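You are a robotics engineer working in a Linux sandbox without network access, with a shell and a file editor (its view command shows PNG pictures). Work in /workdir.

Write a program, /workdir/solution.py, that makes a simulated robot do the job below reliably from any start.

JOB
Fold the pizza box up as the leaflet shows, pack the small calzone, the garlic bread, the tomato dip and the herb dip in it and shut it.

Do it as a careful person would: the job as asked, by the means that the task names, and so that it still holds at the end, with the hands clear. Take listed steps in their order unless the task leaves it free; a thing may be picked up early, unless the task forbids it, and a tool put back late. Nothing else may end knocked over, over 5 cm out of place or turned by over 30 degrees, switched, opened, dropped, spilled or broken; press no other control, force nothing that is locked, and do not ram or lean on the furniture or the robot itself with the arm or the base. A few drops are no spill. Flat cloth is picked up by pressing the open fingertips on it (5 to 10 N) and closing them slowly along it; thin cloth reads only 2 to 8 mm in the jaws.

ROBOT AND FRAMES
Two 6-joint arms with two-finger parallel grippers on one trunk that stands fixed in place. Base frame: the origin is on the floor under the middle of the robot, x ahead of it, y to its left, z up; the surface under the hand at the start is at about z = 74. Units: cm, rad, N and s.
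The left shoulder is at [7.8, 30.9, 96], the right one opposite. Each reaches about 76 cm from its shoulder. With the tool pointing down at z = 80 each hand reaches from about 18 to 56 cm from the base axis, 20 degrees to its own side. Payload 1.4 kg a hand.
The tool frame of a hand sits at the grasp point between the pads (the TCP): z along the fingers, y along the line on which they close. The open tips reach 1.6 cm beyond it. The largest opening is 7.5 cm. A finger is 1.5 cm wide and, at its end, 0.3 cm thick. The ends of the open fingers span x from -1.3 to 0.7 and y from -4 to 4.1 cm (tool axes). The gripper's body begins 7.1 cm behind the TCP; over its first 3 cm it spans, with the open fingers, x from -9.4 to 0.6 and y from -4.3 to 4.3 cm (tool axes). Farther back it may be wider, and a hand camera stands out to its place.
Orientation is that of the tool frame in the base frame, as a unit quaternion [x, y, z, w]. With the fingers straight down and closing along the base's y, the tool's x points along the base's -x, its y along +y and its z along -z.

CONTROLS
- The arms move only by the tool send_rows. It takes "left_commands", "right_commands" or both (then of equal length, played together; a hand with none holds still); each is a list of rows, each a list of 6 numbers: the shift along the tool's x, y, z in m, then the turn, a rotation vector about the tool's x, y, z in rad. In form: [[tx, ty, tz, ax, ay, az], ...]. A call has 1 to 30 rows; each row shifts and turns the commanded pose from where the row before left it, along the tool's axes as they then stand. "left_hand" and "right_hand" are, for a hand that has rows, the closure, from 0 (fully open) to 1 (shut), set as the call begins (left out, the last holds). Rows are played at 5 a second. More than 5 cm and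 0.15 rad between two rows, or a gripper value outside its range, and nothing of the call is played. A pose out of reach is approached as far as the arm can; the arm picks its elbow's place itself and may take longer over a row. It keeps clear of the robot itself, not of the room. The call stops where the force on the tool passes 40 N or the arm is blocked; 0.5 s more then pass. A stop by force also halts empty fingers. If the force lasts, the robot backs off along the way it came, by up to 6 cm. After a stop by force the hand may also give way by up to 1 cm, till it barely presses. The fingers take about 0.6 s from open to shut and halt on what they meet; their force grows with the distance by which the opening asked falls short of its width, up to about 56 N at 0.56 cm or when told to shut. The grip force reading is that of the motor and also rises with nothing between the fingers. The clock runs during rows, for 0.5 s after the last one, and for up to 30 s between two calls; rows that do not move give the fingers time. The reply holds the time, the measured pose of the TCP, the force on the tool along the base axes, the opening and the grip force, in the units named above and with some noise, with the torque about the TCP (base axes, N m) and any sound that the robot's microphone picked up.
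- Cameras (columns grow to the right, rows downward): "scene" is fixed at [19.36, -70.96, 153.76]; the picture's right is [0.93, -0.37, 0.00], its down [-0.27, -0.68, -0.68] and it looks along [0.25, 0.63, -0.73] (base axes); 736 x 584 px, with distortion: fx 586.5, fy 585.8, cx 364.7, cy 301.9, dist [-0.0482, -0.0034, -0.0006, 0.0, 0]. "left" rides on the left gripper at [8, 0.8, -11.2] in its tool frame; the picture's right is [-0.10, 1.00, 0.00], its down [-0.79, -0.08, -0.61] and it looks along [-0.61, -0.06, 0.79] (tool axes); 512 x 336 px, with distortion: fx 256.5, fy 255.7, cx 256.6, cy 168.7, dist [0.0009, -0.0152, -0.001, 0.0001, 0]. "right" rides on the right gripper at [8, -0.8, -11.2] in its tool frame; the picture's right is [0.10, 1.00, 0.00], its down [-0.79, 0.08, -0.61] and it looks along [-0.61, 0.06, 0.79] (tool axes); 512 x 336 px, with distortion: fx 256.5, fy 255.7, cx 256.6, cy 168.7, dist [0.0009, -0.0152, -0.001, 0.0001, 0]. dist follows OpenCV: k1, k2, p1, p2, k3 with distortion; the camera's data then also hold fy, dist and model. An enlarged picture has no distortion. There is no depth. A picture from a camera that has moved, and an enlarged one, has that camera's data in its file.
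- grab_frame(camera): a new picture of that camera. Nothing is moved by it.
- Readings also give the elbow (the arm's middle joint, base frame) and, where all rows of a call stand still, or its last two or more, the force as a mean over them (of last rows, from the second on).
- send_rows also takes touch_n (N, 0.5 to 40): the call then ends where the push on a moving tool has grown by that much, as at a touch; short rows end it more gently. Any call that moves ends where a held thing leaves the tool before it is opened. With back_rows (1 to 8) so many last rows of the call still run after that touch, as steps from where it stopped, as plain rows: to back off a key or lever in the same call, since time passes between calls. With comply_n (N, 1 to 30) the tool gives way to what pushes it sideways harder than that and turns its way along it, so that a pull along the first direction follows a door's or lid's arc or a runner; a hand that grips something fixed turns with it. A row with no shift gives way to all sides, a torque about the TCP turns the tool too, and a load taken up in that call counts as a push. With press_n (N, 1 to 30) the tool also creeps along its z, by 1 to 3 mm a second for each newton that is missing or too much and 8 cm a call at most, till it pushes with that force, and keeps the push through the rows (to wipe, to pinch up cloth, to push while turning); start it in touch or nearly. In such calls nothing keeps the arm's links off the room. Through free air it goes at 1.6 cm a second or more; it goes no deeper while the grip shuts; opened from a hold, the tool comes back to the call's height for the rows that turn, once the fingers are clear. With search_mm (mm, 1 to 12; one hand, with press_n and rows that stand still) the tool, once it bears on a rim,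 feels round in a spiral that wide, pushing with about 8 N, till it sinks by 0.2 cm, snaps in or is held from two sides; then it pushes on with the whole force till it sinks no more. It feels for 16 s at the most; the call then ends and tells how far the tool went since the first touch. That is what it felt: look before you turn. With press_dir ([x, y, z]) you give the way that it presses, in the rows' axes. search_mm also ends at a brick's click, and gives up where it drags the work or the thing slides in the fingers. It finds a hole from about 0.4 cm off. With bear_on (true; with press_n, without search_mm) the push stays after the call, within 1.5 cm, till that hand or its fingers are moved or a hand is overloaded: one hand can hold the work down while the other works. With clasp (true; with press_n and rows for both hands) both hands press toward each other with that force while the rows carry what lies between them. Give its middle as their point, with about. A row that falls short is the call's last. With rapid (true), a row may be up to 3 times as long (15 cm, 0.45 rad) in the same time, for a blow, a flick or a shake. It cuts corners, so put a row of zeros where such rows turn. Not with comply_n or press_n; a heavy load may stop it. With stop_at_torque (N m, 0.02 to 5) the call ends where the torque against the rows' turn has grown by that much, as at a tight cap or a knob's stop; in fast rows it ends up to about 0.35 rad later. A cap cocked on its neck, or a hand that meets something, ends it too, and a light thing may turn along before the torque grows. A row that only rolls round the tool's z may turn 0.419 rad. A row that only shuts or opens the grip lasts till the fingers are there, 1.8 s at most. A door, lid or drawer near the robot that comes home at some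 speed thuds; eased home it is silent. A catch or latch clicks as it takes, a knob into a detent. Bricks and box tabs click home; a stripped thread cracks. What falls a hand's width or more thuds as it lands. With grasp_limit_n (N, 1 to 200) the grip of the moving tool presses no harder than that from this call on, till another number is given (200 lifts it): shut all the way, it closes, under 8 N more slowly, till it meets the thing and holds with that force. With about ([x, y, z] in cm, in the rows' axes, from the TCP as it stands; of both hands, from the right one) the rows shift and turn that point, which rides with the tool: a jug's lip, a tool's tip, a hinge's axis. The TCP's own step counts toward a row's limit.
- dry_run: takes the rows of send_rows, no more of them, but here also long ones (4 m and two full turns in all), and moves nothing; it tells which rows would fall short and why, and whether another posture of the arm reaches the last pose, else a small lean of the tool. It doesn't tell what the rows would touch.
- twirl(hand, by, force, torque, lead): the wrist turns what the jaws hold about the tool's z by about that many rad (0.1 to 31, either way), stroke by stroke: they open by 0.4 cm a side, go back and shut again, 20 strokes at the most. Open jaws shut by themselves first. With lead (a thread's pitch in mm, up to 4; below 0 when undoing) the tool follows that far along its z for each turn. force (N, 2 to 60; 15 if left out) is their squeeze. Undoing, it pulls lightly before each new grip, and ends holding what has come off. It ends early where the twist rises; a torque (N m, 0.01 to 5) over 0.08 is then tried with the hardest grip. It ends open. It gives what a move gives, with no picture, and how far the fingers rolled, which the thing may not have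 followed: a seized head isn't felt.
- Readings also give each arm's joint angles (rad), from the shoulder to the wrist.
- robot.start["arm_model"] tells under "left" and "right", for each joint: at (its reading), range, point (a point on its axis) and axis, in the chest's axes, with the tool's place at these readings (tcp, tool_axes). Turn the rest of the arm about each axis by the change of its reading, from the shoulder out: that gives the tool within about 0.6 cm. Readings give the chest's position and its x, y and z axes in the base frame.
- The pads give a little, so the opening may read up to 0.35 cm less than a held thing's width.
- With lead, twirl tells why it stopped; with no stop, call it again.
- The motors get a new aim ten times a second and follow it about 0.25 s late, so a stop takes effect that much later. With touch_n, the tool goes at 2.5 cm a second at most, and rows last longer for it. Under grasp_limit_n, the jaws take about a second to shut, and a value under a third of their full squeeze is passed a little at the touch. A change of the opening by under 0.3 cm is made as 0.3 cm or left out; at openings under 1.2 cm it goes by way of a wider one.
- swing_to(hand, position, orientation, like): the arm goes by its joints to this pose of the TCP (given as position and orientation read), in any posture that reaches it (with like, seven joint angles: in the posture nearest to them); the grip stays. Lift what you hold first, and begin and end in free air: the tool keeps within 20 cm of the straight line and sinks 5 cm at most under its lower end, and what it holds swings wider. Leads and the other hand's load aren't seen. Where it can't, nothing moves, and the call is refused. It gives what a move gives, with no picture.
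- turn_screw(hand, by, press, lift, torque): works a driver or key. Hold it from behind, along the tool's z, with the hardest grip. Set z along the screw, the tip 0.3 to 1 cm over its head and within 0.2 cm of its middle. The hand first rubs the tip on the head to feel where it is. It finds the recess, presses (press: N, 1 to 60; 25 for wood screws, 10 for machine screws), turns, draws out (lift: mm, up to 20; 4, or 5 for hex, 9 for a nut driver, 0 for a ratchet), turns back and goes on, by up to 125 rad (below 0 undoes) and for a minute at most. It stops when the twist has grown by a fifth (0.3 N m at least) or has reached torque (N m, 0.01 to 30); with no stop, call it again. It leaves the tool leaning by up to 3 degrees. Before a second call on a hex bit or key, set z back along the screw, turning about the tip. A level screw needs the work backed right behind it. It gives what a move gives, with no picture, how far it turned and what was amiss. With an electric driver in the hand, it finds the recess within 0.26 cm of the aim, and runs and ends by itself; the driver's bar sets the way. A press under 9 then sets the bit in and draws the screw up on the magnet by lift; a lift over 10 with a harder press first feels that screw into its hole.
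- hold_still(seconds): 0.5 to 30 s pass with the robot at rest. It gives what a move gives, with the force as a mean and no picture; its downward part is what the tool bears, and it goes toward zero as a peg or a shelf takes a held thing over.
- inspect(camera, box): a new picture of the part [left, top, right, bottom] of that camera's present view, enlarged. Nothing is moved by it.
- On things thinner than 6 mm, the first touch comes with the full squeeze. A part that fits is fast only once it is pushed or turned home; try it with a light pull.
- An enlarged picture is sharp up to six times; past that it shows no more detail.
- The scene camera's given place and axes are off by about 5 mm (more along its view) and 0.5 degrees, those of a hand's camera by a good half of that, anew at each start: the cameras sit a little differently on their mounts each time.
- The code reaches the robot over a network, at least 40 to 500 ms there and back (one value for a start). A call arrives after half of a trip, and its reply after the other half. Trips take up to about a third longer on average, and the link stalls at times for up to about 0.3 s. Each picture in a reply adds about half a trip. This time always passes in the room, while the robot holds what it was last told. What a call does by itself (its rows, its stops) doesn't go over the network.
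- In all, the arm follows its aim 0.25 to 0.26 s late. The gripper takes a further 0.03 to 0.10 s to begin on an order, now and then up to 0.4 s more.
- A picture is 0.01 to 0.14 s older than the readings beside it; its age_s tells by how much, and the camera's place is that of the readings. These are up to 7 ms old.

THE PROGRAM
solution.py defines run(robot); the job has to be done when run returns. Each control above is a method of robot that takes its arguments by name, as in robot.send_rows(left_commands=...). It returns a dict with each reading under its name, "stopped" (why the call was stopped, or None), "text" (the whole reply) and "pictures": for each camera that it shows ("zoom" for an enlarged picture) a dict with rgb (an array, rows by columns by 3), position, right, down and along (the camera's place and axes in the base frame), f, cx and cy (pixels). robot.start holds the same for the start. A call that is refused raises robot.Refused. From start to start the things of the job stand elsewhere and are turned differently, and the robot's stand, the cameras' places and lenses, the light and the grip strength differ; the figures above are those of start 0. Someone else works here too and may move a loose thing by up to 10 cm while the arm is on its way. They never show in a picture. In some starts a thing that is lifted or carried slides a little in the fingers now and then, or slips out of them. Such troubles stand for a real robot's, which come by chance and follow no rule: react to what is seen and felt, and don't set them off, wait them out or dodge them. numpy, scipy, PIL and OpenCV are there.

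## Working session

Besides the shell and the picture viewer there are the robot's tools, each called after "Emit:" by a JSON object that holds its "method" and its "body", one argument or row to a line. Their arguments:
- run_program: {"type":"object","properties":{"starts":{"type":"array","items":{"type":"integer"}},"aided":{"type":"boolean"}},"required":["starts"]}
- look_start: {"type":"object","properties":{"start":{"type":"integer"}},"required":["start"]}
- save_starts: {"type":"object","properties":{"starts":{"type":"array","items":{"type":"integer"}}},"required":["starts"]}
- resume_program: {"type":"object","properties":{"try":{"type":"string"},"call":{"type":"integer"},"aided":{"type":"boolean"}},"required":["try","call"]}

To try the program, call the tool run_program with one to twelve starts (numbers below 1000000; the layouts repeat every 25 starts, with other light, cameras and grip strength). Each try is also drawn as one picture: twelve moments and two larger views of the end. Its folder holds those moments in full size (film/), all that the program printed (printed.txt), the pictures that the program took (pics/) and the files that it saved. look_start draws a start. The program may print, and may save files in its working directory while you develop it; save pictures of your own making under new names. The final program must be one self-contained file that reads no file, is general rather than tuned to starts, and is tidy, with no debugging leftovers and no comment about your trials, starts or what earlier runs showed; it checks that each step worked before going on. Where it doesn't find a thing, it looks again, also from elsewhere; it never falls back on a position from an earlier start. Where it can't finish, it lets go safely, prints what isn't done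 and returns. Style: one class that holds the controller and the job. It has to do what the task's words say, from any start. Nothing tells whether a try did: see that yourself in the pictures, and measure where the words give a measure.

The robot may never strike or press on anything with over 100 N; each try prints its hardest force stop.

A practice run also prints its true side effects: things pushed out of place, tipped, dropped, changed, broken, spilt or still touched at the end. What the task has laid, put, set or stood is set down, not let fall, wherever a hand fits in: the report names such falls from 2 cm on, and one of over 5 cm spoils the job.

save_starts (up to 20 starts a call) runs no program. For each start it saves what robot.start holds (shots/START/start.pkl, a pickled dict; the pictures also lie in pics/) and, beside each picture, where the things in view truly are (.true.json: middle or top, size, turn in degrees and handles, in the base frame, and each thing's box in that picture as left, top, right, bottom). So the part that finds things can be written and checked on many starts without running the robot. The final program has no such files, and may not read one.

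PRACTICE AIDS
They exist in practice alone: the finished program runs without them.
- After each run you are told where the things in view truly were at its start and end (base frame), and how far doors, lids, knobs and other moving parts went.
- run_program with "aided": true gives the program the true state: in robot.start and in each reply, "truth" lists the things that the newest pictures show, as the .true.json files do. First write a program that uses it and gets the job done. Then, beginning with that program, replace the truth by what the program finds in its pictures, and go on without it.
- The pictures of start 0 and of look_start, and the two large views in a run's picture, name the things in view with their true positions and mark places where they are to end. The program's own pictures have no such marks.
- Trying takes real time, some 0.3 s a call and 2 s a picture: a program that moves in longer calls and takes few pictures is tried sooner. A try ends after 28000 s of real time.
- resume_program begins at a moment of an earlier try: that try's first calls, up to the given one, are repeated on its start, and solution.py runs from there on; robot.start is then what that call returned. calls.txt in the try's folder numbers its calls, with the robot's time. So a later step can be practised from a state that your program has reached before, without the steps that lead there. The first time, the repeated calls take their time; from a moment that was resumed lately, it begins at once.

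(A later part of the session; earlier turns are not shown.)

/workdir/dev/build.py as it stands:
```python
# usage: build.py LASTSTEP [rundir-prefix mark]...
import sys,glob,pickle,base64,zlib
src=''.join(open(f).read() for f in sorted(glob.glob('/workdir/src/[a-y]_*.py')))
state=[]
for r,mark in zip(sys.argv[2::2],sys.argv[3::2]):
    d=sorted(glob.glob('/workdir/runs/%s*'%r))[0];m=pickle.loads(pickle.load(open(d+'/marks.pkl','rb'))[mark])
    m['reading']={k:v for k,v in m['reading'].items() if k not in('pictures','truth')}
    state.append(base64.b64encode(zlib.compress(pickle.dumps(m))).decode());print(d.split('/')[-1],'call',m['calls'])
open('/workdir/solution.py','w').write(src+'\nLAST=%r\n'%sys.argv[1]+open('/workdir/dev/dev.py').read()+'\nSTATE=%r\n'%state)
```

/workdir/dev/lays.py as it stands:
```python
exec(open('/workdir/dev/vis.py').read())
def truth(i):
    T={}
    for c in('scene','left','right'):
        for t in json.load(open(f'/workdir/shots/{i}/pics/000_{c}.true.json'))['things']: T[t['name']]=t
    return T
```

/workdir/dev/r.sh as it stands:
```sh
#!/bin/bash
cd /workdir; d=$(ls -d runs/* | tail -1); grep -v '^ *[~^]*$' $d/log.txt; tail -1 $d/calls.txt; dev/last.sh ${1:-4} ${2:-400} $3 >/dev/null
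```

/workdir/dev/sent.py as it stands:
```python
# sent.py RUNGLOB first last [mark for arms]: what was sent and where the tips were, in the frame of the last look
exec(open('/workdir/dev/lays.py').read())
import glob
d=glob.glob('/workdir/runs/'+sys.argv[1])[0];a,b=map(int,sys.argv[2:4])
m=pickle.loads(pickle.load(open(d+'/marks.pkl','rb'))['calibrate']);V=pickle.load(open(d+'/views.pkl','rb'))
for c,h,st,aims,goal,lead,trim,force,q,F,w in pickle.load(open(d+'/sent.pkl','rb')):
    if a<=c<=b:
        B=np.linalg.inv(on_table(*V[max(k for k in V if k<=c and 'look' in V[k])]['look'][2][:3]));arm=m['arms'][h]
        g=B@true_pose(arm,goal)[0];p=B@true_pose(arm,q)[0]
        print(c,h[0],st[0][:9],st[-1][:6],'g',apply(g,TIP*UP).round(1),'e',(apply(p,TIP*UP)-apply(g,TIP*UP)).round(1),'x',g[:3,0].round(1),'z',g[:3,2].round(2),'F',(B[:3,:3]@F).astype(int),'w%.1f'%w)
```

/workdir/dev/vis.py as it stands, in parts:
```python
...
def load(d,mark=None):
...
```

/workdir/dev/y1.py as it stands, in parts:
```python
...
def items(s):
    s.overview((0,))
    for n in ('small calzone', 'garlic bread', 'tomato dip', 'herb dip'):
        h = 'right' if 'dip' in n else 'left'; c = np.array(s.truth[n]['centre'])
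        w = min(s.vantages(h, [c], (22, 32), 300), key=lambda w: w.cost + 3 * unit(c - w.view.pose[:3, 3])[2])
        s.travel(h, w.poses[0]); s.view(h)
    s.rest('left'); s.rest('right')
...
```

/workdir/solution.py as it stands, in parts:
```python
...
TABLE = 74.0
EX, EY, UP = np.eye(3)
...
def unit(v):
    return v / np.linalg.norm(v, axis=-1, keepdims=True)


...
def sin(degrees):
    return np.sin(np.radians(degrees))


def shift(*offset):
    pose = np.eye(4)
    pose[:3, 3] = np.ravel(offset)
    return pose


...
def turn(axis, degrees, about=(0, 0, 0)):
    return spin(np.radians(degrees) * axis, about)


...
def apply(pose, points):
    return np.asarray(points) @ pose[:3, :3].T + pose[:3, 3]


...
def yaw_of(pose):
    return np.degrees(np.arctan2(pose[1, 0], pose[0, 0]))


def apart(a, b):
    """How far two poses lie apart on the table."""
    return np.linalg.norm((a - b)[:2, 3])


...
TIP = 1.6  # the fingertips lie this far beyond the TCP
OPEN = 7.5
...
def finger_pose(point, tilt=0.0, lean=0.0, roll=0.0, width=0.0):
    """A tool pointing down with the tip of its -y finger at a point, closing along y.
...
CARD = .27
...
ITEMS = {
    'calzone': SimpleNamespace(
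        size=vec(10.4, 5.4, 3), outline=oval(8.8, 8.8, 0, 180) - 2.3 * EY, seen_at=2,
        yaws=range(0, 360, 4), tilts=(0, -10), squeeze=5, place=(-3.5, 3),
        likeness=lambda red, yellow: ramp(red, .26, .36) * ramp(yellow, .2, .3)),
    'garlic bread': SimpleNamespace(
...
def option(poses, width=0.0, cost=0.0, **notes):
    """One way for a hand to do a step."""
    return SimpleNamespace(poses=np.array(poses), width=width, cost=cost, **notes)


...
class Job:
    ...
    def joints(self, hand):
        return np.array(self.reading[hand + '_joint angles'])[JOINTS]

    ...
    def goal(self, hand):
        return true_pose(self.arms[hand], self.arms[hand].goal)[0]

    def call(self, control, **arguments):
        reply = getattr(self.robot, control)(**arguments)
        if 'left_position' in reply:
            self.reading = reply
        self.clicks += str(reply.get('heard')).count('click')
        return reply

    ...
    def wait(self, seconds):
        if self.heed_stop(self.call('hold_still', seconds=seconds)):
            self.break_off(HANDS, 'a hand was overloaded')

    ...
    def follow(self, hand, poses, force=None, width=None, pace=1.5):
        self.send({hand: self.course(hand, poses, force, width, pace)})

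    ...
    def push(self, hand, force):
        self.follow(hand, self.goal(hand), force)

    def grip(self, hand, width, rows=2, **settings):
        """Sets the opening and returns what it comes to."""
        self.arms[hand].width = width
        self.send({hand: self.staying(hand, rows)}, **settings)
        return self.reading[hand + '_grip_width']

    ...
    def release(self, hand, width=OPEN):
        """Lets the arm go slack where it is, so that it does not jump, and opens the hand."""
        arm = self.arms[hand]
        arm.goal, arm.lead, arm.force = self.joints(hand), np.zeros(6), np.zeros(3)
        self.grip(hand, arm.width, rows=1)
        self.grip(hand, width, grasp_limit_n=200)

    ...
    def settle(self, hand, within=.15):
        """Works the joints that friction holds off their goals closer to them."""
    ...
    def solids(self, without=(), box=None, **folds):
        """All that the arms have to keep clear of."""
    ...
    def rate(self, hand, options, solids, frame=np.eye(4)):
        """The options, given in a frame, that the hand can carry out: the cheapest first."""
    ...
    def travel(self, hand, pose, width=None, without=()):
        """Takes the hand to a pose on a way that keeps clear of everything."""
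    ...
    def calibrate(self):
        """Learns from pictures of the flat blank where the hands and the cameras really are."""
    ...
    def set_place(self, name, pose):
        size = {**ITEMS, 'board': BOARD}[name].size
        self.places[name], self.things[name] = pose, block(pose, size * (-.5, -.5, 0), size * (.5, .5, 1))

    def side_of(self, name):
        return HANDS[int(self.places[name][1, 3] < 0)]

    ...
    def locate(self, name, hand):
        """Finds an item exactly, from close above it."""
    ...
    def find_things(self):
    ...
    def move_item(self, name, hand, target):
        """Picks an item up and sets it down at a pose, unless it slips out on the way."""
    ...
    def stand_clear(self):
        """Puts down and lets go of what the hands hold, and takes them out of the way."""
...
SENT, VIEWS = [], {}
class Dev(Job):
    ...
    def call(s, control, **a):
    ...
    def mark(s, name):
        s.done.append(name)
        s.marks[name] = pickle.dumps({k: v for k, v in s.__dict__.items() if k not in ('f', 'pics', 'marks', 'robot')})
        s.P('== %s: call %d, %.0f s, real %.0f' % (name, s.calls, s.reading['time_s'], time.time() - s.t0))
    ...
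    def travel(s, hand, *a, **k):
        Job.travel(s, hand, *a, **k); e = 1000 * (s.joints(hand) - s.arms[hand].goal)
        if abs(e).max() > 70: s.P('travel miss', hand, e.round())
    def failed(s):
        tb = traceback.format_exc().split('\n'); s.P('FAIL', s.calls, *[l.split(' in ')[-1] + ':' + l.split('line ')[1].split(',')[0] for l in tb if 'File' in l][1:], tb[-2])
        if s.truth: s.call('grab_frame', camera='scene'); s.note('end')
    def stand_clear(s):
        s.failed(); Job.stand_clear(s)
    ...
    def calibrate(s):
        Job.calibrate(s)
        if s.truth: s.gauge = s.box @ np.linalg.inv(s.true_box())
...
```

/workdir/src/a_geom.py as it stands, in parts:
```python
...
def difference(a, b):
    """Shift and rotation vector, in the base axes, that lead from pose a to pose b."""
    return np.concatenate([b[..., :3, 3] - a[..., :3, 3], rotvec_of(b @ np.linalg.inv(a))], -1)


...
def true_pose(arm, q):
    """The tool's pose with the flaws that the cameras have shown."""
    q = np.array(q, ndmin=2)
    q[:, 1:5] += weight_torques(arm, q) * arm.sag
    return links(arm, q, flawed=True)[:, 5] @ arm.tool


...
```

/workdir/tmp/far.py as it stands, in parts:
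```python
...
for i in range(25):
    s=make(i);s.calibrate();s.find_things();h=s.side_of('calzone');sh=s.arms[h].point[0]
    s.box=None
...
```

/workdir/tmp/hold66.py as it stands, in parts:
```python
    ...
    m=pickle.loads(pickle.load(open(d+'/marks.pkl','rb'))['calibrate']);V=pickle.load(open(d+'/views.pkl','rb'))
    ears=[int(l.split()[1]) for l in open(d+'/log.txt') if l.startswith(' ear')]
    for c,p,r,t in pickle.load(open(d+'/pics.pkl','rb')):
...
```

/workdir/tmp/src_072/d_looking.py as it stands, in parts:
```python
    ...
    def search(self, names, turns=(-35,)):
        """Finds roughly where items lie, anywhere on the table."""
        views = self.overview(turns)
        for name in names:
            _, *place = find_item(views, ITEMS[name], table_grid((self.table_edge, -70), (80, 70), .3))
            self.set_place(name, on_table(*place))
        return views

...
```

```bash
cd /workdir && export OMP_NUM_THREADS=1; python3 - <<'E'
import pickle,numpy as np
for r in ('072_start96','072_start84','072_start69'):
    P=pickle.load(open(f'/workdir/runs/{r}/pics.pkl','rb'));last={}
    for c,p,_,t in P:
        for n,v in t.items():
            if ('calz' in n or 'garl' in n) and v['t']==c:
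                s=str((v['centre'],v['yaw'],v['tilt'],v['size']))
                if s!=last.get(n): print(r,c,n,s[:200]);last[n]=s
E
python3 dev/sent.py 072_start96 1150 1168 | cut -c1-150; python3 dev/sent.py 072_start84 1195 1226 | cut -c1-150; cat dev/dev.py | head -80; sed -n '/^def find_item/,/^def [a-z]/p' src/b_vision.py
```

```text
072_start96 5 calzone ([74.6, 44.2, 76.5], -169.0, 0, [10.4, 5.4, 3.0])
072_start96 5 garlic bread ([61.6, 41.9, 76.2], -169.0, 0, [10.4, 4.5, 2.4])
072_start96 1092 garlic bread ([62.4, 41.8, 76.2], -173.0, 0, [10.4, 4.5, 2.4])
072_start96 1148 garlic bread ([44.4, -6.9, 75.5], 97.0, 0, [10.4, 4.5, 2.4])
072_start96 1176 calzone ([78.8, 44.4, 76.5], -146.0, 0, [10.4, 5.4, 3.0])
072_start84 5 calzone ([64.8, 44.2, 76.5], -100.0, 0, [10.4, 5.4, 3.0])
072_start84 5 garlic bread ([62.5, 31.2, 76.2], -100.0, 0, [10.4, 4.5, 2.4])
072_start84 1234 calzone ([65.2, 39.8, 77.6], -97.0, 18, [10.4, 5.4, 3.0])
072_start84 1234 garlic bread ([62.4, 31.1, 76.2], -99.0, 0, [10.4, 4.5, 2.4])
072_start69 5 calzone ([55.3, 47.6, 76.5], -83.0, 0, [10.4, 5.4, 3.0])
072_start69 5 garlic bread ([56.8, 34.4, 76.2], -83.0, 0, [10.4, 4.5, 2.4])
072_start69 1056 calzone ([46.5, 42.9, 75.5], -90.0, 0, [10.4, 5.4, 3.0])
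072_start69 1126 calzone ([35.7, -9.1, 75.8], 91.0, 1, [10.4, 5.4, 3.0])
072_start69 1126 garlic bread ([57.4, 34.7, 76.2], -81.0, 0, [10.4, 4.5, 2.4])
072_start69 1192 garlic bread ([43.8, -9.2, 75.5], 96.0, 0, [10.4, 4.5, 2.4])
072_start69 1337 garlic bread ([43.8, -9.1, 75.5], 96.0, 0, [10.4, 4.5, 2.4])
072_start69 1352 calzone ([35.6, -9.3, 75.8], 91.0, 1, [10.4, 5.4, 3.0])
072_start69 1352 garlic bread ([43.8, -9.3, 75.5], 96.0, 0, [10.4, 4.5, 2.4])
072_start69 1380 calzone ([35.6, -9.2, 75.8], 91.0, 1, [10.4, 5.4, 3.0])
072_start69 1391 calzone ([35.5, -9.3, 75.8], 91.0, 1, [10.4, 5.4, 3.0])
072_start69 1391 garlic bread ([43.8, -9.4, 75.5], 95.0, 0, [10.4, 4.5, 2.4])
1152 l locate travel g [ 2.7  7.  16.4] e [ 0.2 -0.  -0. ] x [-0.7 -0.6  0.4] z [-0.09 -0.41 -0.91] F [ 0  0 -1] w7.5
1155 l locate travel g [28.3 53.7 15.1] e [-0.1  0.4  0.2] x [ 0.2 -0.8  0.6] z [ 0.52 -0.42 -0.74] F [-2  0  0] w7.5
1158 l pick travel g [37.9 50.   7.1] e [ 0.1 -0.3 -0. ] x [-0.7  0.1 -0.7] z [ 0.74  0.15 -0.66] F [-2  0  0] w7.5
1160 l pick grip g [37.9 50.   7.1] e [0.1 0.  0.2] x [-0.7  0.1 -0.7] z [ 0.74  0.15 -0.66] F [1 0 0] w7.5
1163 l move_item follow g [37.9 50.   2.1] e [0.  0.1 0. ] x [-0.7  0.1 -0.7] z [ 0.74  0.15 -0.66] F [0 0 0] w7.5
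1167 l grip send g [37.9 50.   2.1] e [-0.2  0.2 -0.9] x [-0.7  0.1 -0.7] z [ 0.74  0.15 -0.66] F [0 0 1] w0.0
1167 r grip send g [-13.4 -24.8  19. ] e [0.1 0.1 0.1] x [-0.9 -0.5 -0.2] z [ 0.15  0.09 -0.98] F [2 0 0] w7.5
1167 l pick grip g [37.9 50.   2.1] e [-0.2  0.2 -0.9] x [-0.7  0.1 -0.7] z [ 0.74  0.15 -0.66] F [0 0 1] w0.0
1195 l locate travel g [26.8 49.4 10.1] e [ 0.2 -0.2 -0.4] x [-0.2  0.9  0.3] z [ 0.36  0.34 -0.87] F [-2  0  0] w7.5
1198 l pick travel g [30.4 50.   6.4] e [-0.1 -0.1 -0.4] x [-0.4 -0.6 -0.6] z [ 0.38  0.52 -0.77] F [0 0 0] w7.5
1200 l pick grip g [30.4 50.   6.4] e [-0.4 -0.2 -1.2] x [-0.4 -0.6 -0.6] z [ 0.38  0.52 -0.77] F [ 2  0 -1] w7.5
1202 l pick grip g [30.4 50.   6.4] e [-0.1 -0.  -0.4] x [-0.4 -0.6 -0.6] z [ 0.38  0.52 -0.77] F [ 0  0 -1] w7.5
1204 l pick grip g [30.4 50.   6.4] e [ 0.4 -0.   0.8] x [-0.4 -0.6 -0.6] z [ 0.38  0.52 -0.77] F [ 2  0 -1] w7.5
1206 l pick grip g [30.4 50.   6.4] e [-0.1  0.1  0.2] x [-0.4 -0.6 -0.6] z [ 0.38  0.52 -0.77] F [4 0 0] w7.5
1209 l move_item follow g [30.4 50.   1.4] e [-0.1 -0.  -0.2] x [-0.4 -0.6 -0.6] z [ 0.38  0.52 -0.77] F [0 0 2] w7.5
1211 l pick grip g [30.4 50.   1.4] e [-0.  -0.  -0.1] x [-0.4 -0.6 -0.6] z [ 0.38  0.52 -0.77] F [2 0 1] w7.5
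1213 l pick grip g [30.4 50.   1.4] e [-0.   0.1 -0.1] x [-0.4 -0.6 -0.6] z [ 0.38  0.52 -0.77] F [1 0 0] w4.5
1215 l pack follow g [30.4 50.   3.4] e [0.3 0.1 0.4] x [-0.4 -0.6 -0.6] z [ 0.38  0.52 -0.77] F [ 0  0 -1] w4.5
1217 l move_item grip g [30.4 50.   3.4] e [0.2 0.1 0.4] x [-0.4 -0.6 -0.6] z [ 0.38  0.52 -0.77] F [1 0 0] w4.5
1219 l move_item grip g [30.4 50.   3.4] e [-0.2  0.1 -0.2] x [-0.4 -0.6 -0.6] z [ 0.38  0.52 -0.77] F [ 4  0 -1] w4.5
1225 l follow send g [-3.4  4.9  8. ] e [-0.1  0.  -0.1] x [ 0.3  0.9 -0.4] z [-0.13 -0.35 -0.93] F [-3  3  0] w0.0
1225 r follow send g [-13.5 -24.6  19. ] e [-0.2  0.1 -0.1] x [-0.9 -0.5 -0.2] z [ 0.15  0.08 -0.98] F [0 0 0] w7.5
1225 l pack follow g [-3.4  4.9  8. ] e [-0.1  0.  -0.1] x [ 0.3  0.9 -0.4] z [-0.13 -0.35 -0.93] F [-3  3  0] w0.0

import pickle, base64, time, traceback, zlib
np.set_printoptions(precision=2, suppress=True, linewidth=200)
TRUE_NAME = {'front wall': 'front', 'wall top': 'top', 'inner wall': 'inner', 'back wall': 'back', 'lid flap': 'flap',
             'left lid wing': 'left wing', 'right lid wing': 'right wing', 'small calzone': 'calzone'}
def short(n): return ''.join(w[0] for w in n.split()) if ' ' in n else n[:2]
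SENT, VIEWS = [], {}
class Dev(Job):
    def __init__(s, robot):
        s.f = open('log.txt', 'w'); s.pics = []; s.truth = {}; s.marks = {}; s.calls = 0; s.shown = {}; s.done = []; s.gauge = None; s.tt = -1
        if STATE and robot.start['time_s'] > 1:
            states = [pickle.loads(zlib.decompress(base64.b64decode(x))) for x in STATE]
            s.__dict__.update(min(states, key=lambda d: abs(d['reading']['time_s'] - robot.start['time_s']) / 100 + sum(abs(np.subtract(d['reading'][h + '_position'], robot.start[h + '_position'])).sum() for h in HANDS))); s.robot = robot; s.shown = {}
        else:
            Job.__init__(s, robot); s.keys = set(robot.start); s.absorb(robot.start)
        s.t0 = time.time()
    def P(s, *a): print(*[' '.join(str(o).split()).replace('[ ', '[') for o in a], file=s.f, flush=True)
    def absorb(s, r):
        for t in r.get('truth', []):
            n = t['name'].replace('pizza box ', ''); s.truth[TRUE_NAME.get(n, n)] = dict(t, t=s.calls)
        if 'truth' in r: s.tt = s.calls
    def call(s, control, **a):
        r = Job.call(s, control, **a); s.calls += 1; s.absorb(r)
        if r.get('pictures'): s.pics.append((s.calls, r['pictures'], {k: v for k, v in s.reading.items() if k not in ('pictures', 'truth', 'text')}, dict(s.truth)))
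        if control != 'dry_run':
            for k in r:
                if k not in s.keys and not any(w in k for w in ('allow a turn', 'mean force', 'taken', 'times', 'so far', 'stopped in')): s.P('!!', s.calls, k, r[k])
            if r.get('stopped'): s.P('!!', s.calls, r['stopped'][:70])
        elif 'fall short' in r['text']: s.P('!! DRY', r['text'][:300])
        return r
    def mark(s, name):
        s.done.append(name)
        s.marks[name] = pickle.dumps({k: v for k, v in s.__dict__.items() if k not in ('f', 'pics', 'marks', 'robot')})
        s.P('== %s: call %d, %.0f s, real %.0f' % (name, s.calls, s.reading['time_s'], time.time() - s.t0))
    def note(s, tag, hand=None, pic=False):
        out = [tag]
        if pic and s.truth: s.call('grab_frame', camera=hand); out.append(s.calls)
        if hand:
            B = np.linalg.inv(s.box); p = apply(B @ s.pose(hand), TIP * UP); g = apply(B @ s.goal(hand), TIP * UP)
            out += [hand[0], p.round(1), 'e', (p - g).round(1), 'F', (B[:3, :3] @ s.reading[hand + '_wrist_force']).astype(int), 'w%.2f' % s.reading[hand + '_grip_width']]
        for n, t in s.truth.items():
            if 'now' in t and abs(s.shown.get(n, 0) - t['now']) > 3: out.append('%s=%.0f' % (short(n), t['now'])); s.shown[n] = t['now']
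        s.P(' ', *out)
    def tracked(s, fit, names):
        out = ['look', s.calls, '%.2f' % fit.match, fit.state[:3].round(1)]
        VIEWS[s.calls]['look'] = (s.state(), names, fit.state)
        if s.gauge is not None:
            T = s.gauge @ s.true_box(); e = fit.state[:3] - (*T[:2, 3], yaw_of(T)); e[2] = (e[2] + 180) % 360 - 180
            if abs(e / (.35, .35, 1.2)).max() > 1: out += ['ERR', e.round(1)]
        for n, a in zip(CREASES, fit.state[3:]):
            t = s.truth.get(n); t = t['now'] if t and t['t'] > s.calls - 4 else None
            if n in names or (t is not None and abs(t - a) > 6): out.append('%s=%.0f%s' % (short(n), a, '' if t is None else '(%.0f)' % t))
            if t is not None: s.shown[n] = t
        if names or len(out) > 4 or fit.match < .6: s.P(*out)
    def send(s, aims, **k):
        Job.send(s, aims, **k)
        for h in aims: a = s.arms[h]; SENT.append((s.calls, h, [f.name for f in traceback.extract_stack()[-4:-1]], np.array(aims[h]), a.goal, a.lead, a.trim, a.force, s.joints(h), s.reading[h + '_wrist_force'], s.reading[h + '_grip_width']))
    def travel(s, hand, *a, **k):
        Job.travel(s, hand, *a, **k); e = 1000 * (s.joints(hand) - s.arms[hand].goal)
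        if abs(e).max() > 70: s.P('travel miss', hand, e.round())
    def failed(s):
        tb = traceback.format_exc().split('\n'); s.P('FAIL', s.calls, *[l.split(' in ')[-1] + ':' + l.split('line ')[1].split(',')[0] for l in tb if 'File' in l][1:], tb[-2])
        if s.truth: s.call('grab_frame', camera='scene'); s.note('end')
    def stand_clear(s):
        s.failed(); Job.stand_clear(s)
    def true_box(s):
        t = s.truth; c = np.array(t['pizza box']['centre']); now = t['pizza box']['t']
        L = {'left side': (-9.65, 0), 'right side': (9.65, 0), 'front': (0, -10.18), 'back': (0, 10.17)}
        z = sum(complex(*(np.array(t[n]['pivot']) - c)[:2]) * complex(*v).conjugate() for n, v in L.items() if n in t and t[n]['t'] == now)
        return on_table(c[0], c[1], np.degrees(np.angle(z + 100 * np.exp(1j * np.radians(t['pizza box']['yaw'])))))
    def calibrate(s):
        Job.calibrate(s)
        if s.truth: s.gauge = s.box @ np.linalg.inv(s.true_box())
    def view(s, *a, **k):
        v = Job.view(s, *a, **k); VIEWS[s.calls] = {k: x for k, x in vars(v).items() if k not in ('tones', 'open')}
        VIEWS[s.calls].update(open=np.packbits(v.open), cast=s.casts[v.camera] + np.float32(0)); v.call = s.calls
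        return v
def run(robot):
    s = Dev(robot)
    try:
def find_item(views, item, grid):
    """How well the item is seen, and its x, y and yaw, if it lies on the grid's plane."""
    maps = []
    for view in views:
        tones = from_above(view, grid + item.seen_at * UP)
        maps.append(item.likeness(tones[..., 2], tones[..., 1] - tones[..., 2]))
    return best_places(merged(maps), grid, [item.outline], item.yaws, 1)[0]


def find_leaflet(views):
```

```bash
cd /workdir && export OMP_NUM_THREADS=1; cat > tmp/cz.py <<'E'
import pickle,numpy as np,cv2
ims=[]
for r,cs in (('072_start96',(1156,1161,1176)),('072_start84',(1196,1207,1242)),('072_start69',(1066,1071,1131))):
    P=pickle.load(open(f'/workdir/runs/{r}/pics.pkl','rb'))
    for c in cs:
        p=min(P,key=lambda p:abs(p[0]-c));v=list(p[1].values())[0];im=np.array(v['rgb'])[...,::-1]
        t=p[3]['calzone'];d=np.array(t['centre'])-v['position'];z=d@v['along'];x=v['cx']+v['f']*(d@v['right'])/z;y=v['cy']+v['f']*(d@v['down'])/z
        h=int(v['f']*9.5/z);im=cv2.getRectSubPix(np.ascontiguousarray(im),(2*h,int(1.5*h)),(float(x),float(y)))
        im=cv2.resize(im,(420,315),interpolation=cv2.INTER_CUBIC);cv2.putText(im,f'{r[-2:]} {p[0]}',(5,15),0,.5,(0,0,255),1);ims.append(im)
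cv2.imwrite('/workdir/tmp/v.png',np.vstack([np.hstack(ims[i:i+3]) for i in (0,3,6)]))
E
python3 tmp/cz.py; sed -n '/^def best_places/,/^def find_item/p' src/b_vision.py | head -60; sed -n '/^def from_above/,/^def best/p' src/b_vision.py | head -50; sed -n 39,59p src/d_looking.py
```

```text
def best_places(evidence, grid, polygons, yaws, rim):
    """For each yaw, where on the grid a shape holds most evidence and a rim around it least."""
    cell = grid[1, 0, 0] - grid[0, 0, 0]
    half = int((max(np.linalg.norm(polygon, axis=1).max() for polygon in polygons) + rim) / cell) + 1
    places = []
    for yaw in yaws:
        mask = np.zeros((2 * half + 1,) * 2, np.float32)
        for polygon in polygons:
            corners = apply(turn(UP, yaw), polygon)[:, 1::-1] / cell + half
            cv2.fillPoly(mask, [np.int32(16 * corners)], 1, shift=4)
        around = cv2.dilate(mask, np.ones((3, 3)), iterations=round(rim / cell)) - mask
        scores = cv2.filter2D(np.float32(evidence), -1, mask / mask.sum() - around / around.sum())
        x, y, _ = grid[np.unravel_index(scores.argmax(), scores.shape)]
        places.append((scores.max(), x, y, yaw))
    return sorted(places, reverse=True)


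def brownness(tones):
    return ramp(tones[..., 1], .2, .42)


def find_blank(views):
    evidence = merged([brownness(from_above(view)) - .5 for view in views])
    places = best_places(evidence, GRID, [panel.corners for panel in PANELS.values()], range(-180, 180, 5), 2)
    flat = np.zeros(len(CREASES))
    fits = [align(views, box_edges, np.r_[place[1:], flat], np.r_[2, 2, 4, flat + .01], 60)
            for place in places[:6]]
    return max(fits, key=lambda fit: fit.score)


def find_item(views, item, grid):
def from_above(view, points=GRID):
    """The tones that a picture shows at a grid of points; NaN where it does not show them."""
    pixels = project(view, points)
    return np.where(sample(view.open, pixels)[..., None], sample(view.tones, pixels), np.nan)


def merged(maps):
    return np.nansum(maps, 0) / np.isfinite(maps).sum(0).clip(1)


def best_places(evidence, grid, polygons, yaws, rim):
    def vantages(self, hand, targets, distances, count):
        """Rated poses from which the hand's camera faces one of the targets."""
        def draw():
            pose = turn(UP, self.random.uniform(0, 360)) @ finger_pose(0, *self.random.uniform((-45, -40), (45, 50)))
            sighted = apply(pose, EYE + self.random.uniform(*distances) * SIGHT)
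            return option([shift(targets[self.random.integers(len(targets))] - sighted) @ pose], OPEN)

        solids = [(pose, half + 2) for pose, half in self.solids(['unseen things'])] + self.solids()
        other, ways = self.claim(OTHER[hand]), []
        for _ in range(12):
            if len(ways) < count:
                ways += [way for way in self.rate(hand, [draw() for _ in range(150)], solids)
                         if way.cost < .3 and crowding(way.body, other) < 0]
        for way in ways:
            way.view = SimpleNamespace(**vars(self.cameras[hand]))
            way.view.pose = way.poses[0] @ self.arms[hand].camera
            way.view.open = open_parts(way.view, [way.body, self.body(OTHER[hand])])
        if not ways:
            raise RuntimeError('the %s hand finds no place to look from' % hand)
        return ways
```

View /workdir/tmp/v.png

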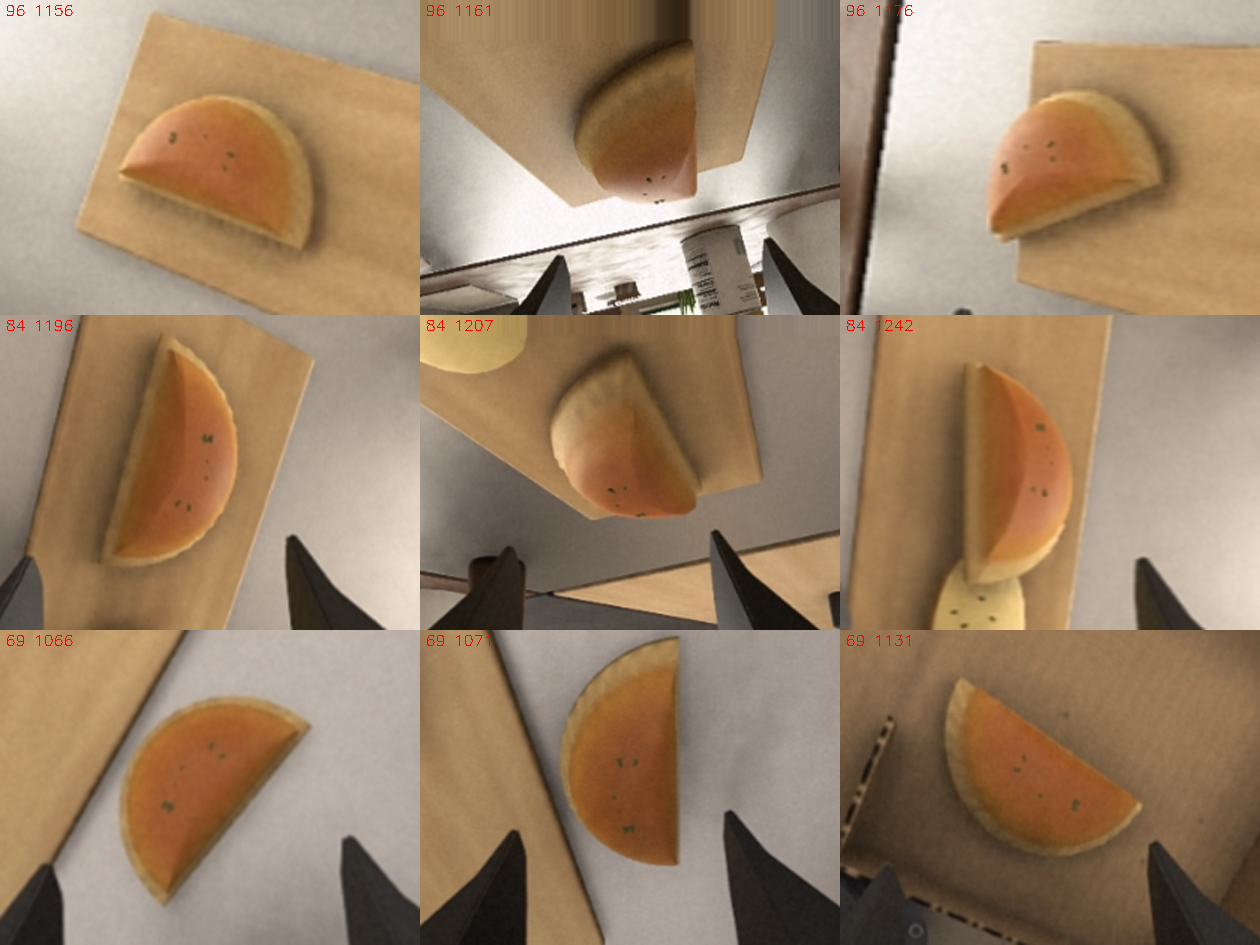

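```bash
cd /workdir && export OMP_NUM_THREADS=1; cat dev/sent.py; cat > tmp/slips.py <<'E'
exec(open('/workdir/dev/lays.py').read())
import glob
for r in '069_start37 069_start40 069_start49 070_start71 072_start57 072_start69 072_start83 072_start84'.split():
    d='/workdir/runs/'+r;L=open(d+'/log.txt').read();L=L[L.index('carry calzone'):]
    m=re.search(r'!! (\d+) stopped in row (\d+)',L);c,row=int(m[1]),int(m[2])
    S=pickle.load(open(d+'/sent.pkl','rb'));M=pickle.loads(pickle.load(open(d+'/marks.pkl','rb'))['find_things']);arm=M['arms']['left']
    T={int(l.split()[0]):float(l.split()[1]) for l in open(d+'/calls.txt') if l[0].isdigit()}
    pk=[s for s in S if s[0]<c and 'pick' in s[2]][-1];p0=true_pose(arm,pk[8])[0]
    cand=[s for s in S if s[0]>=c and s[1]=='left' and 'send' not in s[2]][0]
    p=true_pose(arm,cand[3][:row+1]);D=difference(p0[None],p)
    P=pickle.load(open(d+'/pics.pkl','rb'));tr=[(x[0],x[3]['calzone']) for x in P if 'calzone' in x[3] and x[3]['calzone']['t']==x[0]]
    a=[t for k,t in tr if k<c][-1];b=[t for k,t in tr if k>c][0]
    print(r,'row',row,'t %.1f'%(T[c-1]-T[pk[0]]+.2*row),'dz',D[-4:,2].round(1),'dxy',np.linalg.norm(D[-4:,:2],axis=1).round(1),'rot %.0f'%np.degrees(np.linalg.norm(D[-2,3:5])),'moved',(np.array(b['centre'])-a['centre']).round(1),b['yaw']-a['yaw'],b['tilt'],'w',[s[10] for s in S if pk[0]<=s[0]<c and s[1]=='left'])
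E
python3 tmp/slips.py
```

```text
# sent.py RUNGLOB first last [mark for arms]: what was sent and where the tips were, in the frame of the last look
exec(open('/workdir/dev/lays.py').read())
import glob
d=glob.glob('/workdir/runs/'+sys.argv[1])[0];a,b=map(int,sys.argv[2:4])
m=pickle.loads(pickle.load(open(d+'/marks.pkl','rb'))['calibrate']);V=pickle.load(open(d+'/views.pkl','rb'))
for c,h,st,aims,goal,lead,trim,force,q,F,w in pickle.load(open(d+'/sent.pkl','rb')):
    if a<=c<=b:
        B=np.linalg.inv(on_table(*V[max(k for k in V if k<=c and 'look' in V[k])]['look'][2][:3]));arm=m['arms'][h]
        g=B@true_pose(arm,goal)[0];p=B@true_pose(arm,q)[0]
        print(c,h[0],st[0][:9],st[-1][:6],'g',apply(g,TIP*UP).round(1),'e',(apply(p,TIP*UP)-apply(g,TIP*UP)).round(1),'x',g[:3,0].round(1),'z',g[:3,2].round(2),'F',(B[:3,:3]@F).astype(int),'w%.1f'%w)
069_start37 row 3 t 0.9 dz [3.7 3.6 3.6] dxy [0.4 0.7 0.7] rot 2 moved [-0.2  0.1  0. ] 0.0 0 w [4.82]
069_start40 row 12 t 9.1 dz [3.3 3.3 3.2 3.2] dxy [14.1 15.5 16.9 18.3] rot 1 moved [ -2.1 -15.6  -1. ] -6.0 0 w [4.74, 4.72, 4.72, 4.72, 4.72, 4.72]
069_start49 row 7 t 6.7 dz [ 8.9 10.1 11.3 12.5] dxy [ 7.5  8.8 10.1 11.4] rot 3 moved [-6.6 -7.6  0. ] 63.0 0 w [4.53, 4.53, 4.53, 4.53, 4.53, 4.53]
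070_start71 row 7 t 3.0 dz [4.  3.9 3.8 3.8] dxy [ 6.3  7.6  8.9 10.1] rot 1 moved [-1.7 -7.3 -0.3] 20.0 17 w [4.25, 4.25]
072_start57 row 4 t 1.2 dz [4.2 4.2 4.2] dxy [0.1 0.6 0.6] rot 2 moved [-2.6 -3.2  0. ] 1.0 0 w [4.8]
072_start69 row 7 t 7.0 dz [2.8 2.7 2.7 2.6] dxy [ 7.4  8.9 10.5 12. ] rot 4 moved [-8.8 -4.7 -1. ] -7.0 0 w [4.58, 4.58, 4.58, 4.58, 4.58]
072_start83 row 4 t 1.2 dz [4.2 4.4 4.4] dxy [0.4 0.8 0.8] rot 3 moved [0.2 0.3 0. ] 1.0 0 w [4.68]
072_start84 row 8 t 5.4 dz [7.  7.5 8.  8.5] dxy [ 8.   9.2 10.4 11.6] rot 2 moved [ 0.4 -4.4  1.1] 3.0 18 w [4.5, 4.5, 4.5, 4.5]
```

```bash
cd /workdir && sed -n 78,120p dev/dev.py; ls dev; cat dev/lays.py; sed -n 1,28p src/d_looking.py; sed -n 757,802p src/f_steps.py
```

```text
def run(robot):
    s = Dev(robot)
    try:
        for what, step, creases in s.steps():
            name = step.args[0].split()[0] if hasattr(step, 'args') else step.__name__
            if name not in s.done:
                if not s.attempt(what, step, creases): break
                s.mark(name)
            if name == LAST: break
    except Exception:
        s.failed(); s.P('CRASH')
    finally:
        for n, o in (('views', VIEWS), ('sent', SENT), ('marks', s.marks), ('pics', s.pics)): pickle.dump(o, open(n + '.pkl', 'wb'))
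base.py
base0.py
begin.py
build.py
cal0.py
cal1.py
cal_0.py
cam.py
dbg.py
dev.py
dry.py
drym.py
drypack.py
e1.py
e2.py
fit0.py
keys.py
l.sh
last.sh
lay.py
lays.py
lk.py
map1.py
map2.py
mont.py
off.py
old_steps.py
old_steps2.py
poses.json
probe.py
r.sh
sent.py
sub.py
swing2d.py
t.py
vis.py
x1.py
x10.py
x2.py
x3.py
x4.py
x5.py
x6.py
x7.py
x8.py
x9.py
y1.py
exec(open('/workdir/dev/vis.py').read())
def truth(i):
    T={}
    for c in('scene','left','right'):
        for t in json.load(open(f'/workdir/shots/{i}/pics/000_{c}.true.json'))['things']: T[t['name']]=t
    return T

    # ------------------------------------------------------------ looking

    def camera_pose(self, hand, q, given):
        arm = self.arms[hand]
        return true_pose(arm, q) @ arm.mount @ np.linalg.inv(read_pose(arm, q)) @ given

    def view(self, camera, around=None):
        """A new picture, enlarged around some points if these are given."""
        if around is None:
            picture = self.call('grab_frame', camera=camera)['pictures'][camera]
        else:
            pixels, size = project(self.cameras[camera], around), vec(*self.cameras[camera].size[::-1])
            part = np.r_[(pixels.min(0) - 20).clip(0, size - 60), (pixels.max(0) + 20).clip(60, size)]
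            picture = self.call('inspect', camera=camera, box=part.astype(int).tolist())['pictures']['zoom']
        view = camera_of(picture)
        view.camera, view.given = camera, view.pose
        if camera in HANDS:
            view.q = self.joints(camera)
            view.pose = self.camera_pose(camera, view.q, view.given)[0]
            view.doubt = np.repeat([.08, .004], 3) * (1 + np.linalg.norm(self.arms[camera].force) / 3)
        else:
            view.pose = self.scene_flaw @ view.given
            view.doubt = np.repeat([.15, .0005], 3)
        view.tones = tones_of(picture) - self.casts[camera]
        view.open = open_parts(view, [self.body(hand) for hand in HANDS])
        return view

    def stand_clear(self):
        """Puts down and lets go of what the hands hold, and takes them out of the way."""
        for hand in sorted(HANDS, key=lambda hand: hand == self.holder):
            moves = [functools.partial(self.release, hand, min(OPEN, self.reading[hand + '_grip_width'] + 2.5)),
                     functools.partial(self.back_off, hand, 6), functools.partial(self.rest, hand)]
            if hand == self.holder:
                moves.insert(0, functools.partial(self.follow, hand, self.held_at, 0))
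            for move in moves:
                with contextlib.suppress(RuntimeError, self.robot.Refused):
                    move()
        self.holder = None

    def steps(self):
        """What is to be done, how, and which creases that may leave at any angle."""
        return [('find the box', self.calibrate, None),
                ('find the food', self.find_things, None),
                ('make room', self.make_room, None),
                ('crease the sides', self.start_sides, ('front', *SIDES)),
                ('raise the sides and fold the front ears in', self.raise_sides, ('front', *SIDES, *FRONT[3:])),
                ('fold the back ears in', self.fold_back_ears, ('front', *BACK_EARS)),
                ('roll the front wall', self.roll_front, FRONT[:3]),
                ('square the back ears', self.set_back_ears, BACK_EARS),
                ('raise the lid and fold its wings in', self.fold_wings, LID),
                ('fold the flap in', self.fold_flap, LID[:3]),
                *[('pack the ' + name, functools.partial(self.pack, name), ()) for name in ITEMS],
                ('shut the box', self.shut, LID[:3])]

    def attempt(self, what, step, creases):
        """Tries a step up to three times, each time from what the cameras then show."""
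        for again in range(3):
            self.variety = 1.5 * again
            try:
                if again and creases is not None:
                    self.look(HANDS[again % 2], *creases)
                step()
                return True
            except (RuntimeError, self.robot.Refused) as trouble:
                print('Could not %s: %s.' % (what, trouble))
                self.stand_clear()
        return False

    def run(self):
        steps = self.steps()
        while steps and self.attempt(*steps[0]):
            steps.pop(0)
        print('Not done: %s.' % ', '.join(step[0] for step in steps) if steps else 'The box is packed and shut.')
```

```bash
cd /workdir && export OMP_NUM_THREADS=1; cat > dev/x11.py <<'E'

def run(robot):
    s = Dev(robot); ITEMS['calzone'].seen_at = 1.3
    try:
        s.calibrate(); s.find_things(); s.mark('calibrate'); s.mark('find_things')
        h = s.side_of('calzone'); arm = s.arms[h]; sh = arm.point[0]
        s.move_item('garlic bread', h, s.box @ shift(0, 24, CARD) @ turn(UP, yaw_of(s.places['garlic bread']) - yaw_of(s.box)))
        home = s.places['calzone'].copy(); home[:2, 3] = s.places['board'][:2, 3]
        far = apart(s.places['calzone'], shift(sh)) > 53
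        if far: home[:2, 3] = s.places['calzone'][:2, 3] + (0 if apart(s.places['calzone'], shift(sh)) < 59 else home[:2, 3] - s.places['calzone'][:2, 3])
        want = 45 if far else 0
        C = [(0, 0, t, z) for z in (0, .5) for t in (0, -10, 10)] + [(0, 0, 0, 1), (0, 0, -20, 0), (0, 0, 20, 0), (0, 0, 5, 0)]
        C += [(a, y, t, 0) for a, y in ((1.5, 0), (1.5, 20), (2.5, 0), (2.5, 22), (3.1, 30)) for t in (0, -10, 8)]
        def wf(): return '%.2f/%.1f' % (s.reading[h + '_grip_width'], s.reading[h + '_finger_force'])
        P = s.P
        for along, yaw, tilt, z in C:
            try:
                s.P = lambda *a: P(*a) if a[0] == '!!' and 0 else None
                s.locate('calzone', h); pl = s.places['calzone']; sg = np.sign(pl[:3, 0] @ (sh - pl[:3, 3]))
                mid = -2.6 + np.sqrt(5.2 ** 2 - (along + 1.9 * sin(yaw)) ** 2) / 2
                opts = []
                for lean, roll in itertools.product(range(-48, 49, 4), (0, 180)):
                    pose = turn(UP, -sg * yaw) @ finger_pose(0, tilt, lean, roll)
                    low = min((apply(pose, (x, 0, TIP)) for x in (-.5, .5)), key=lambda p: p[2]) * min(1, abs(lean) / 12)
                    pose = shift(sg * along - low[0], mid - low[1], .55 * abs(sin(lean)) + 3 * abs(sin(tilt))) @ pose
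                    opts.append(option([shift(0, 0, 4) @ pose, pose], OPEN, (abs(lean) - want) ** 2 / 50, lean=lean, roll=roll))
                ways = s.rate(h, opts, s.solids(['calzone']), pl)
                if not ways: P((along, yaw, tilt, z), 'no way', pl[:3, 3], yaw_of(pl)); continue
                way = ways[0]; out = [(along, yaw, tilt, z), 'lean %.0f fl%.0f' % (np.degrees(np.arcsin(way.poses[1][2, 0])), pl[2, 3] - TABLE)]
                s.travel(h, way.poses[0], OPEN); s.follow(h, shift(0, 0, .9) @ way.poses[1], pace=1); s.settle(h, .25)
                s.follow(h, way.poses[1], width=6.2, pace=.4); z0 = s.pose(h)[2, 3] - way.poses[1][2, 3]
                s.push(h, -4 * UP); z1 = s.pose(h)[2, 3] - way.poses[1][2, 3]; f1 = s.reading[h + '_wrist_force'][2]
                arm.goal, arm.force, arm.trim = s.joints(h), np.zeros(3), np.zeros(6); s.grip(h, 6.2, rows=1)
                if z: s.follow(h, shift(0, 0, z) @ s.goal(h)); s.settle(h, .1)
                z2 = s.pose(h)[2, 3] - way.poses[1][2, 3]
                out += ['z %.2f %.2f(%.0fN) %.2f(%.0fN)' % (z0, z1, f1, z2, s.reading[h + '_wrist_force'][2])]
                s.grip(h, 4.5, rows=8, grasp_limit_n=8); out.append(wf())
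                s.grip(h, 2.8, rows=8, grasp_limit_n=6); out.append(wf())
                s.call('grab_frame', camera=h); out.append('#%d' % s.calls); g = s.goal(h)
                up = shift(0, 0, 2) @ g
                s.follow(h, up); out += ['up', wf()]
                d = unit(pl[:3, 0] * sg) * 5
                s.follow(h, [shift(d) @ up, up, shift(d) @ up, up], pace=2.5); out += ['mv', wf()]
                s.wait(6); out += ['6s', wf()]
                if s.reading[h + '_finger_force'] > 1.5:
                    back = shift((home - pl)[:3, 3]) @ turn(UP, np.clip((yaw_of(home) - yaw_of(pl) + sg * yaw + 180) % 360 - 180, -15, 15), pl[:3, 3])
                    try: s.follow(h, back @ up); g = back @ g; s.set_place('calzone', back @ pl)
                    except RuntimeError: out.append('noback')
                    s.follow(h, shift(0, 0, .2) @ g, pace=.7); out.append(wf())
                s.release(h); s.follow(h, shift(0, 0, 5) @ g)
                P(*out)
            except (RuntimeError, robot.Refused) as e:
                P((along, yaw, tilt, z), 'ERR', e); Job.stand_clear(s)
        s.P = P
    except Exception:
        s.__dict__.pop('P', None); s.failed(); s.P('CRASH')
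    finally:
        for n, o in (('views', VIEWS), ('sent', SENT), ('marks', s.marks), ('pics', s.pics)): pickle.dump(o, open(n + '.pkl', 'wb'))
E
python3 dev/build.py shut && cat dev/x11.py >> solution.py && python3 -c "import ast;ast.parse(open('solution.py').read())"
```

```text
(no output)
```

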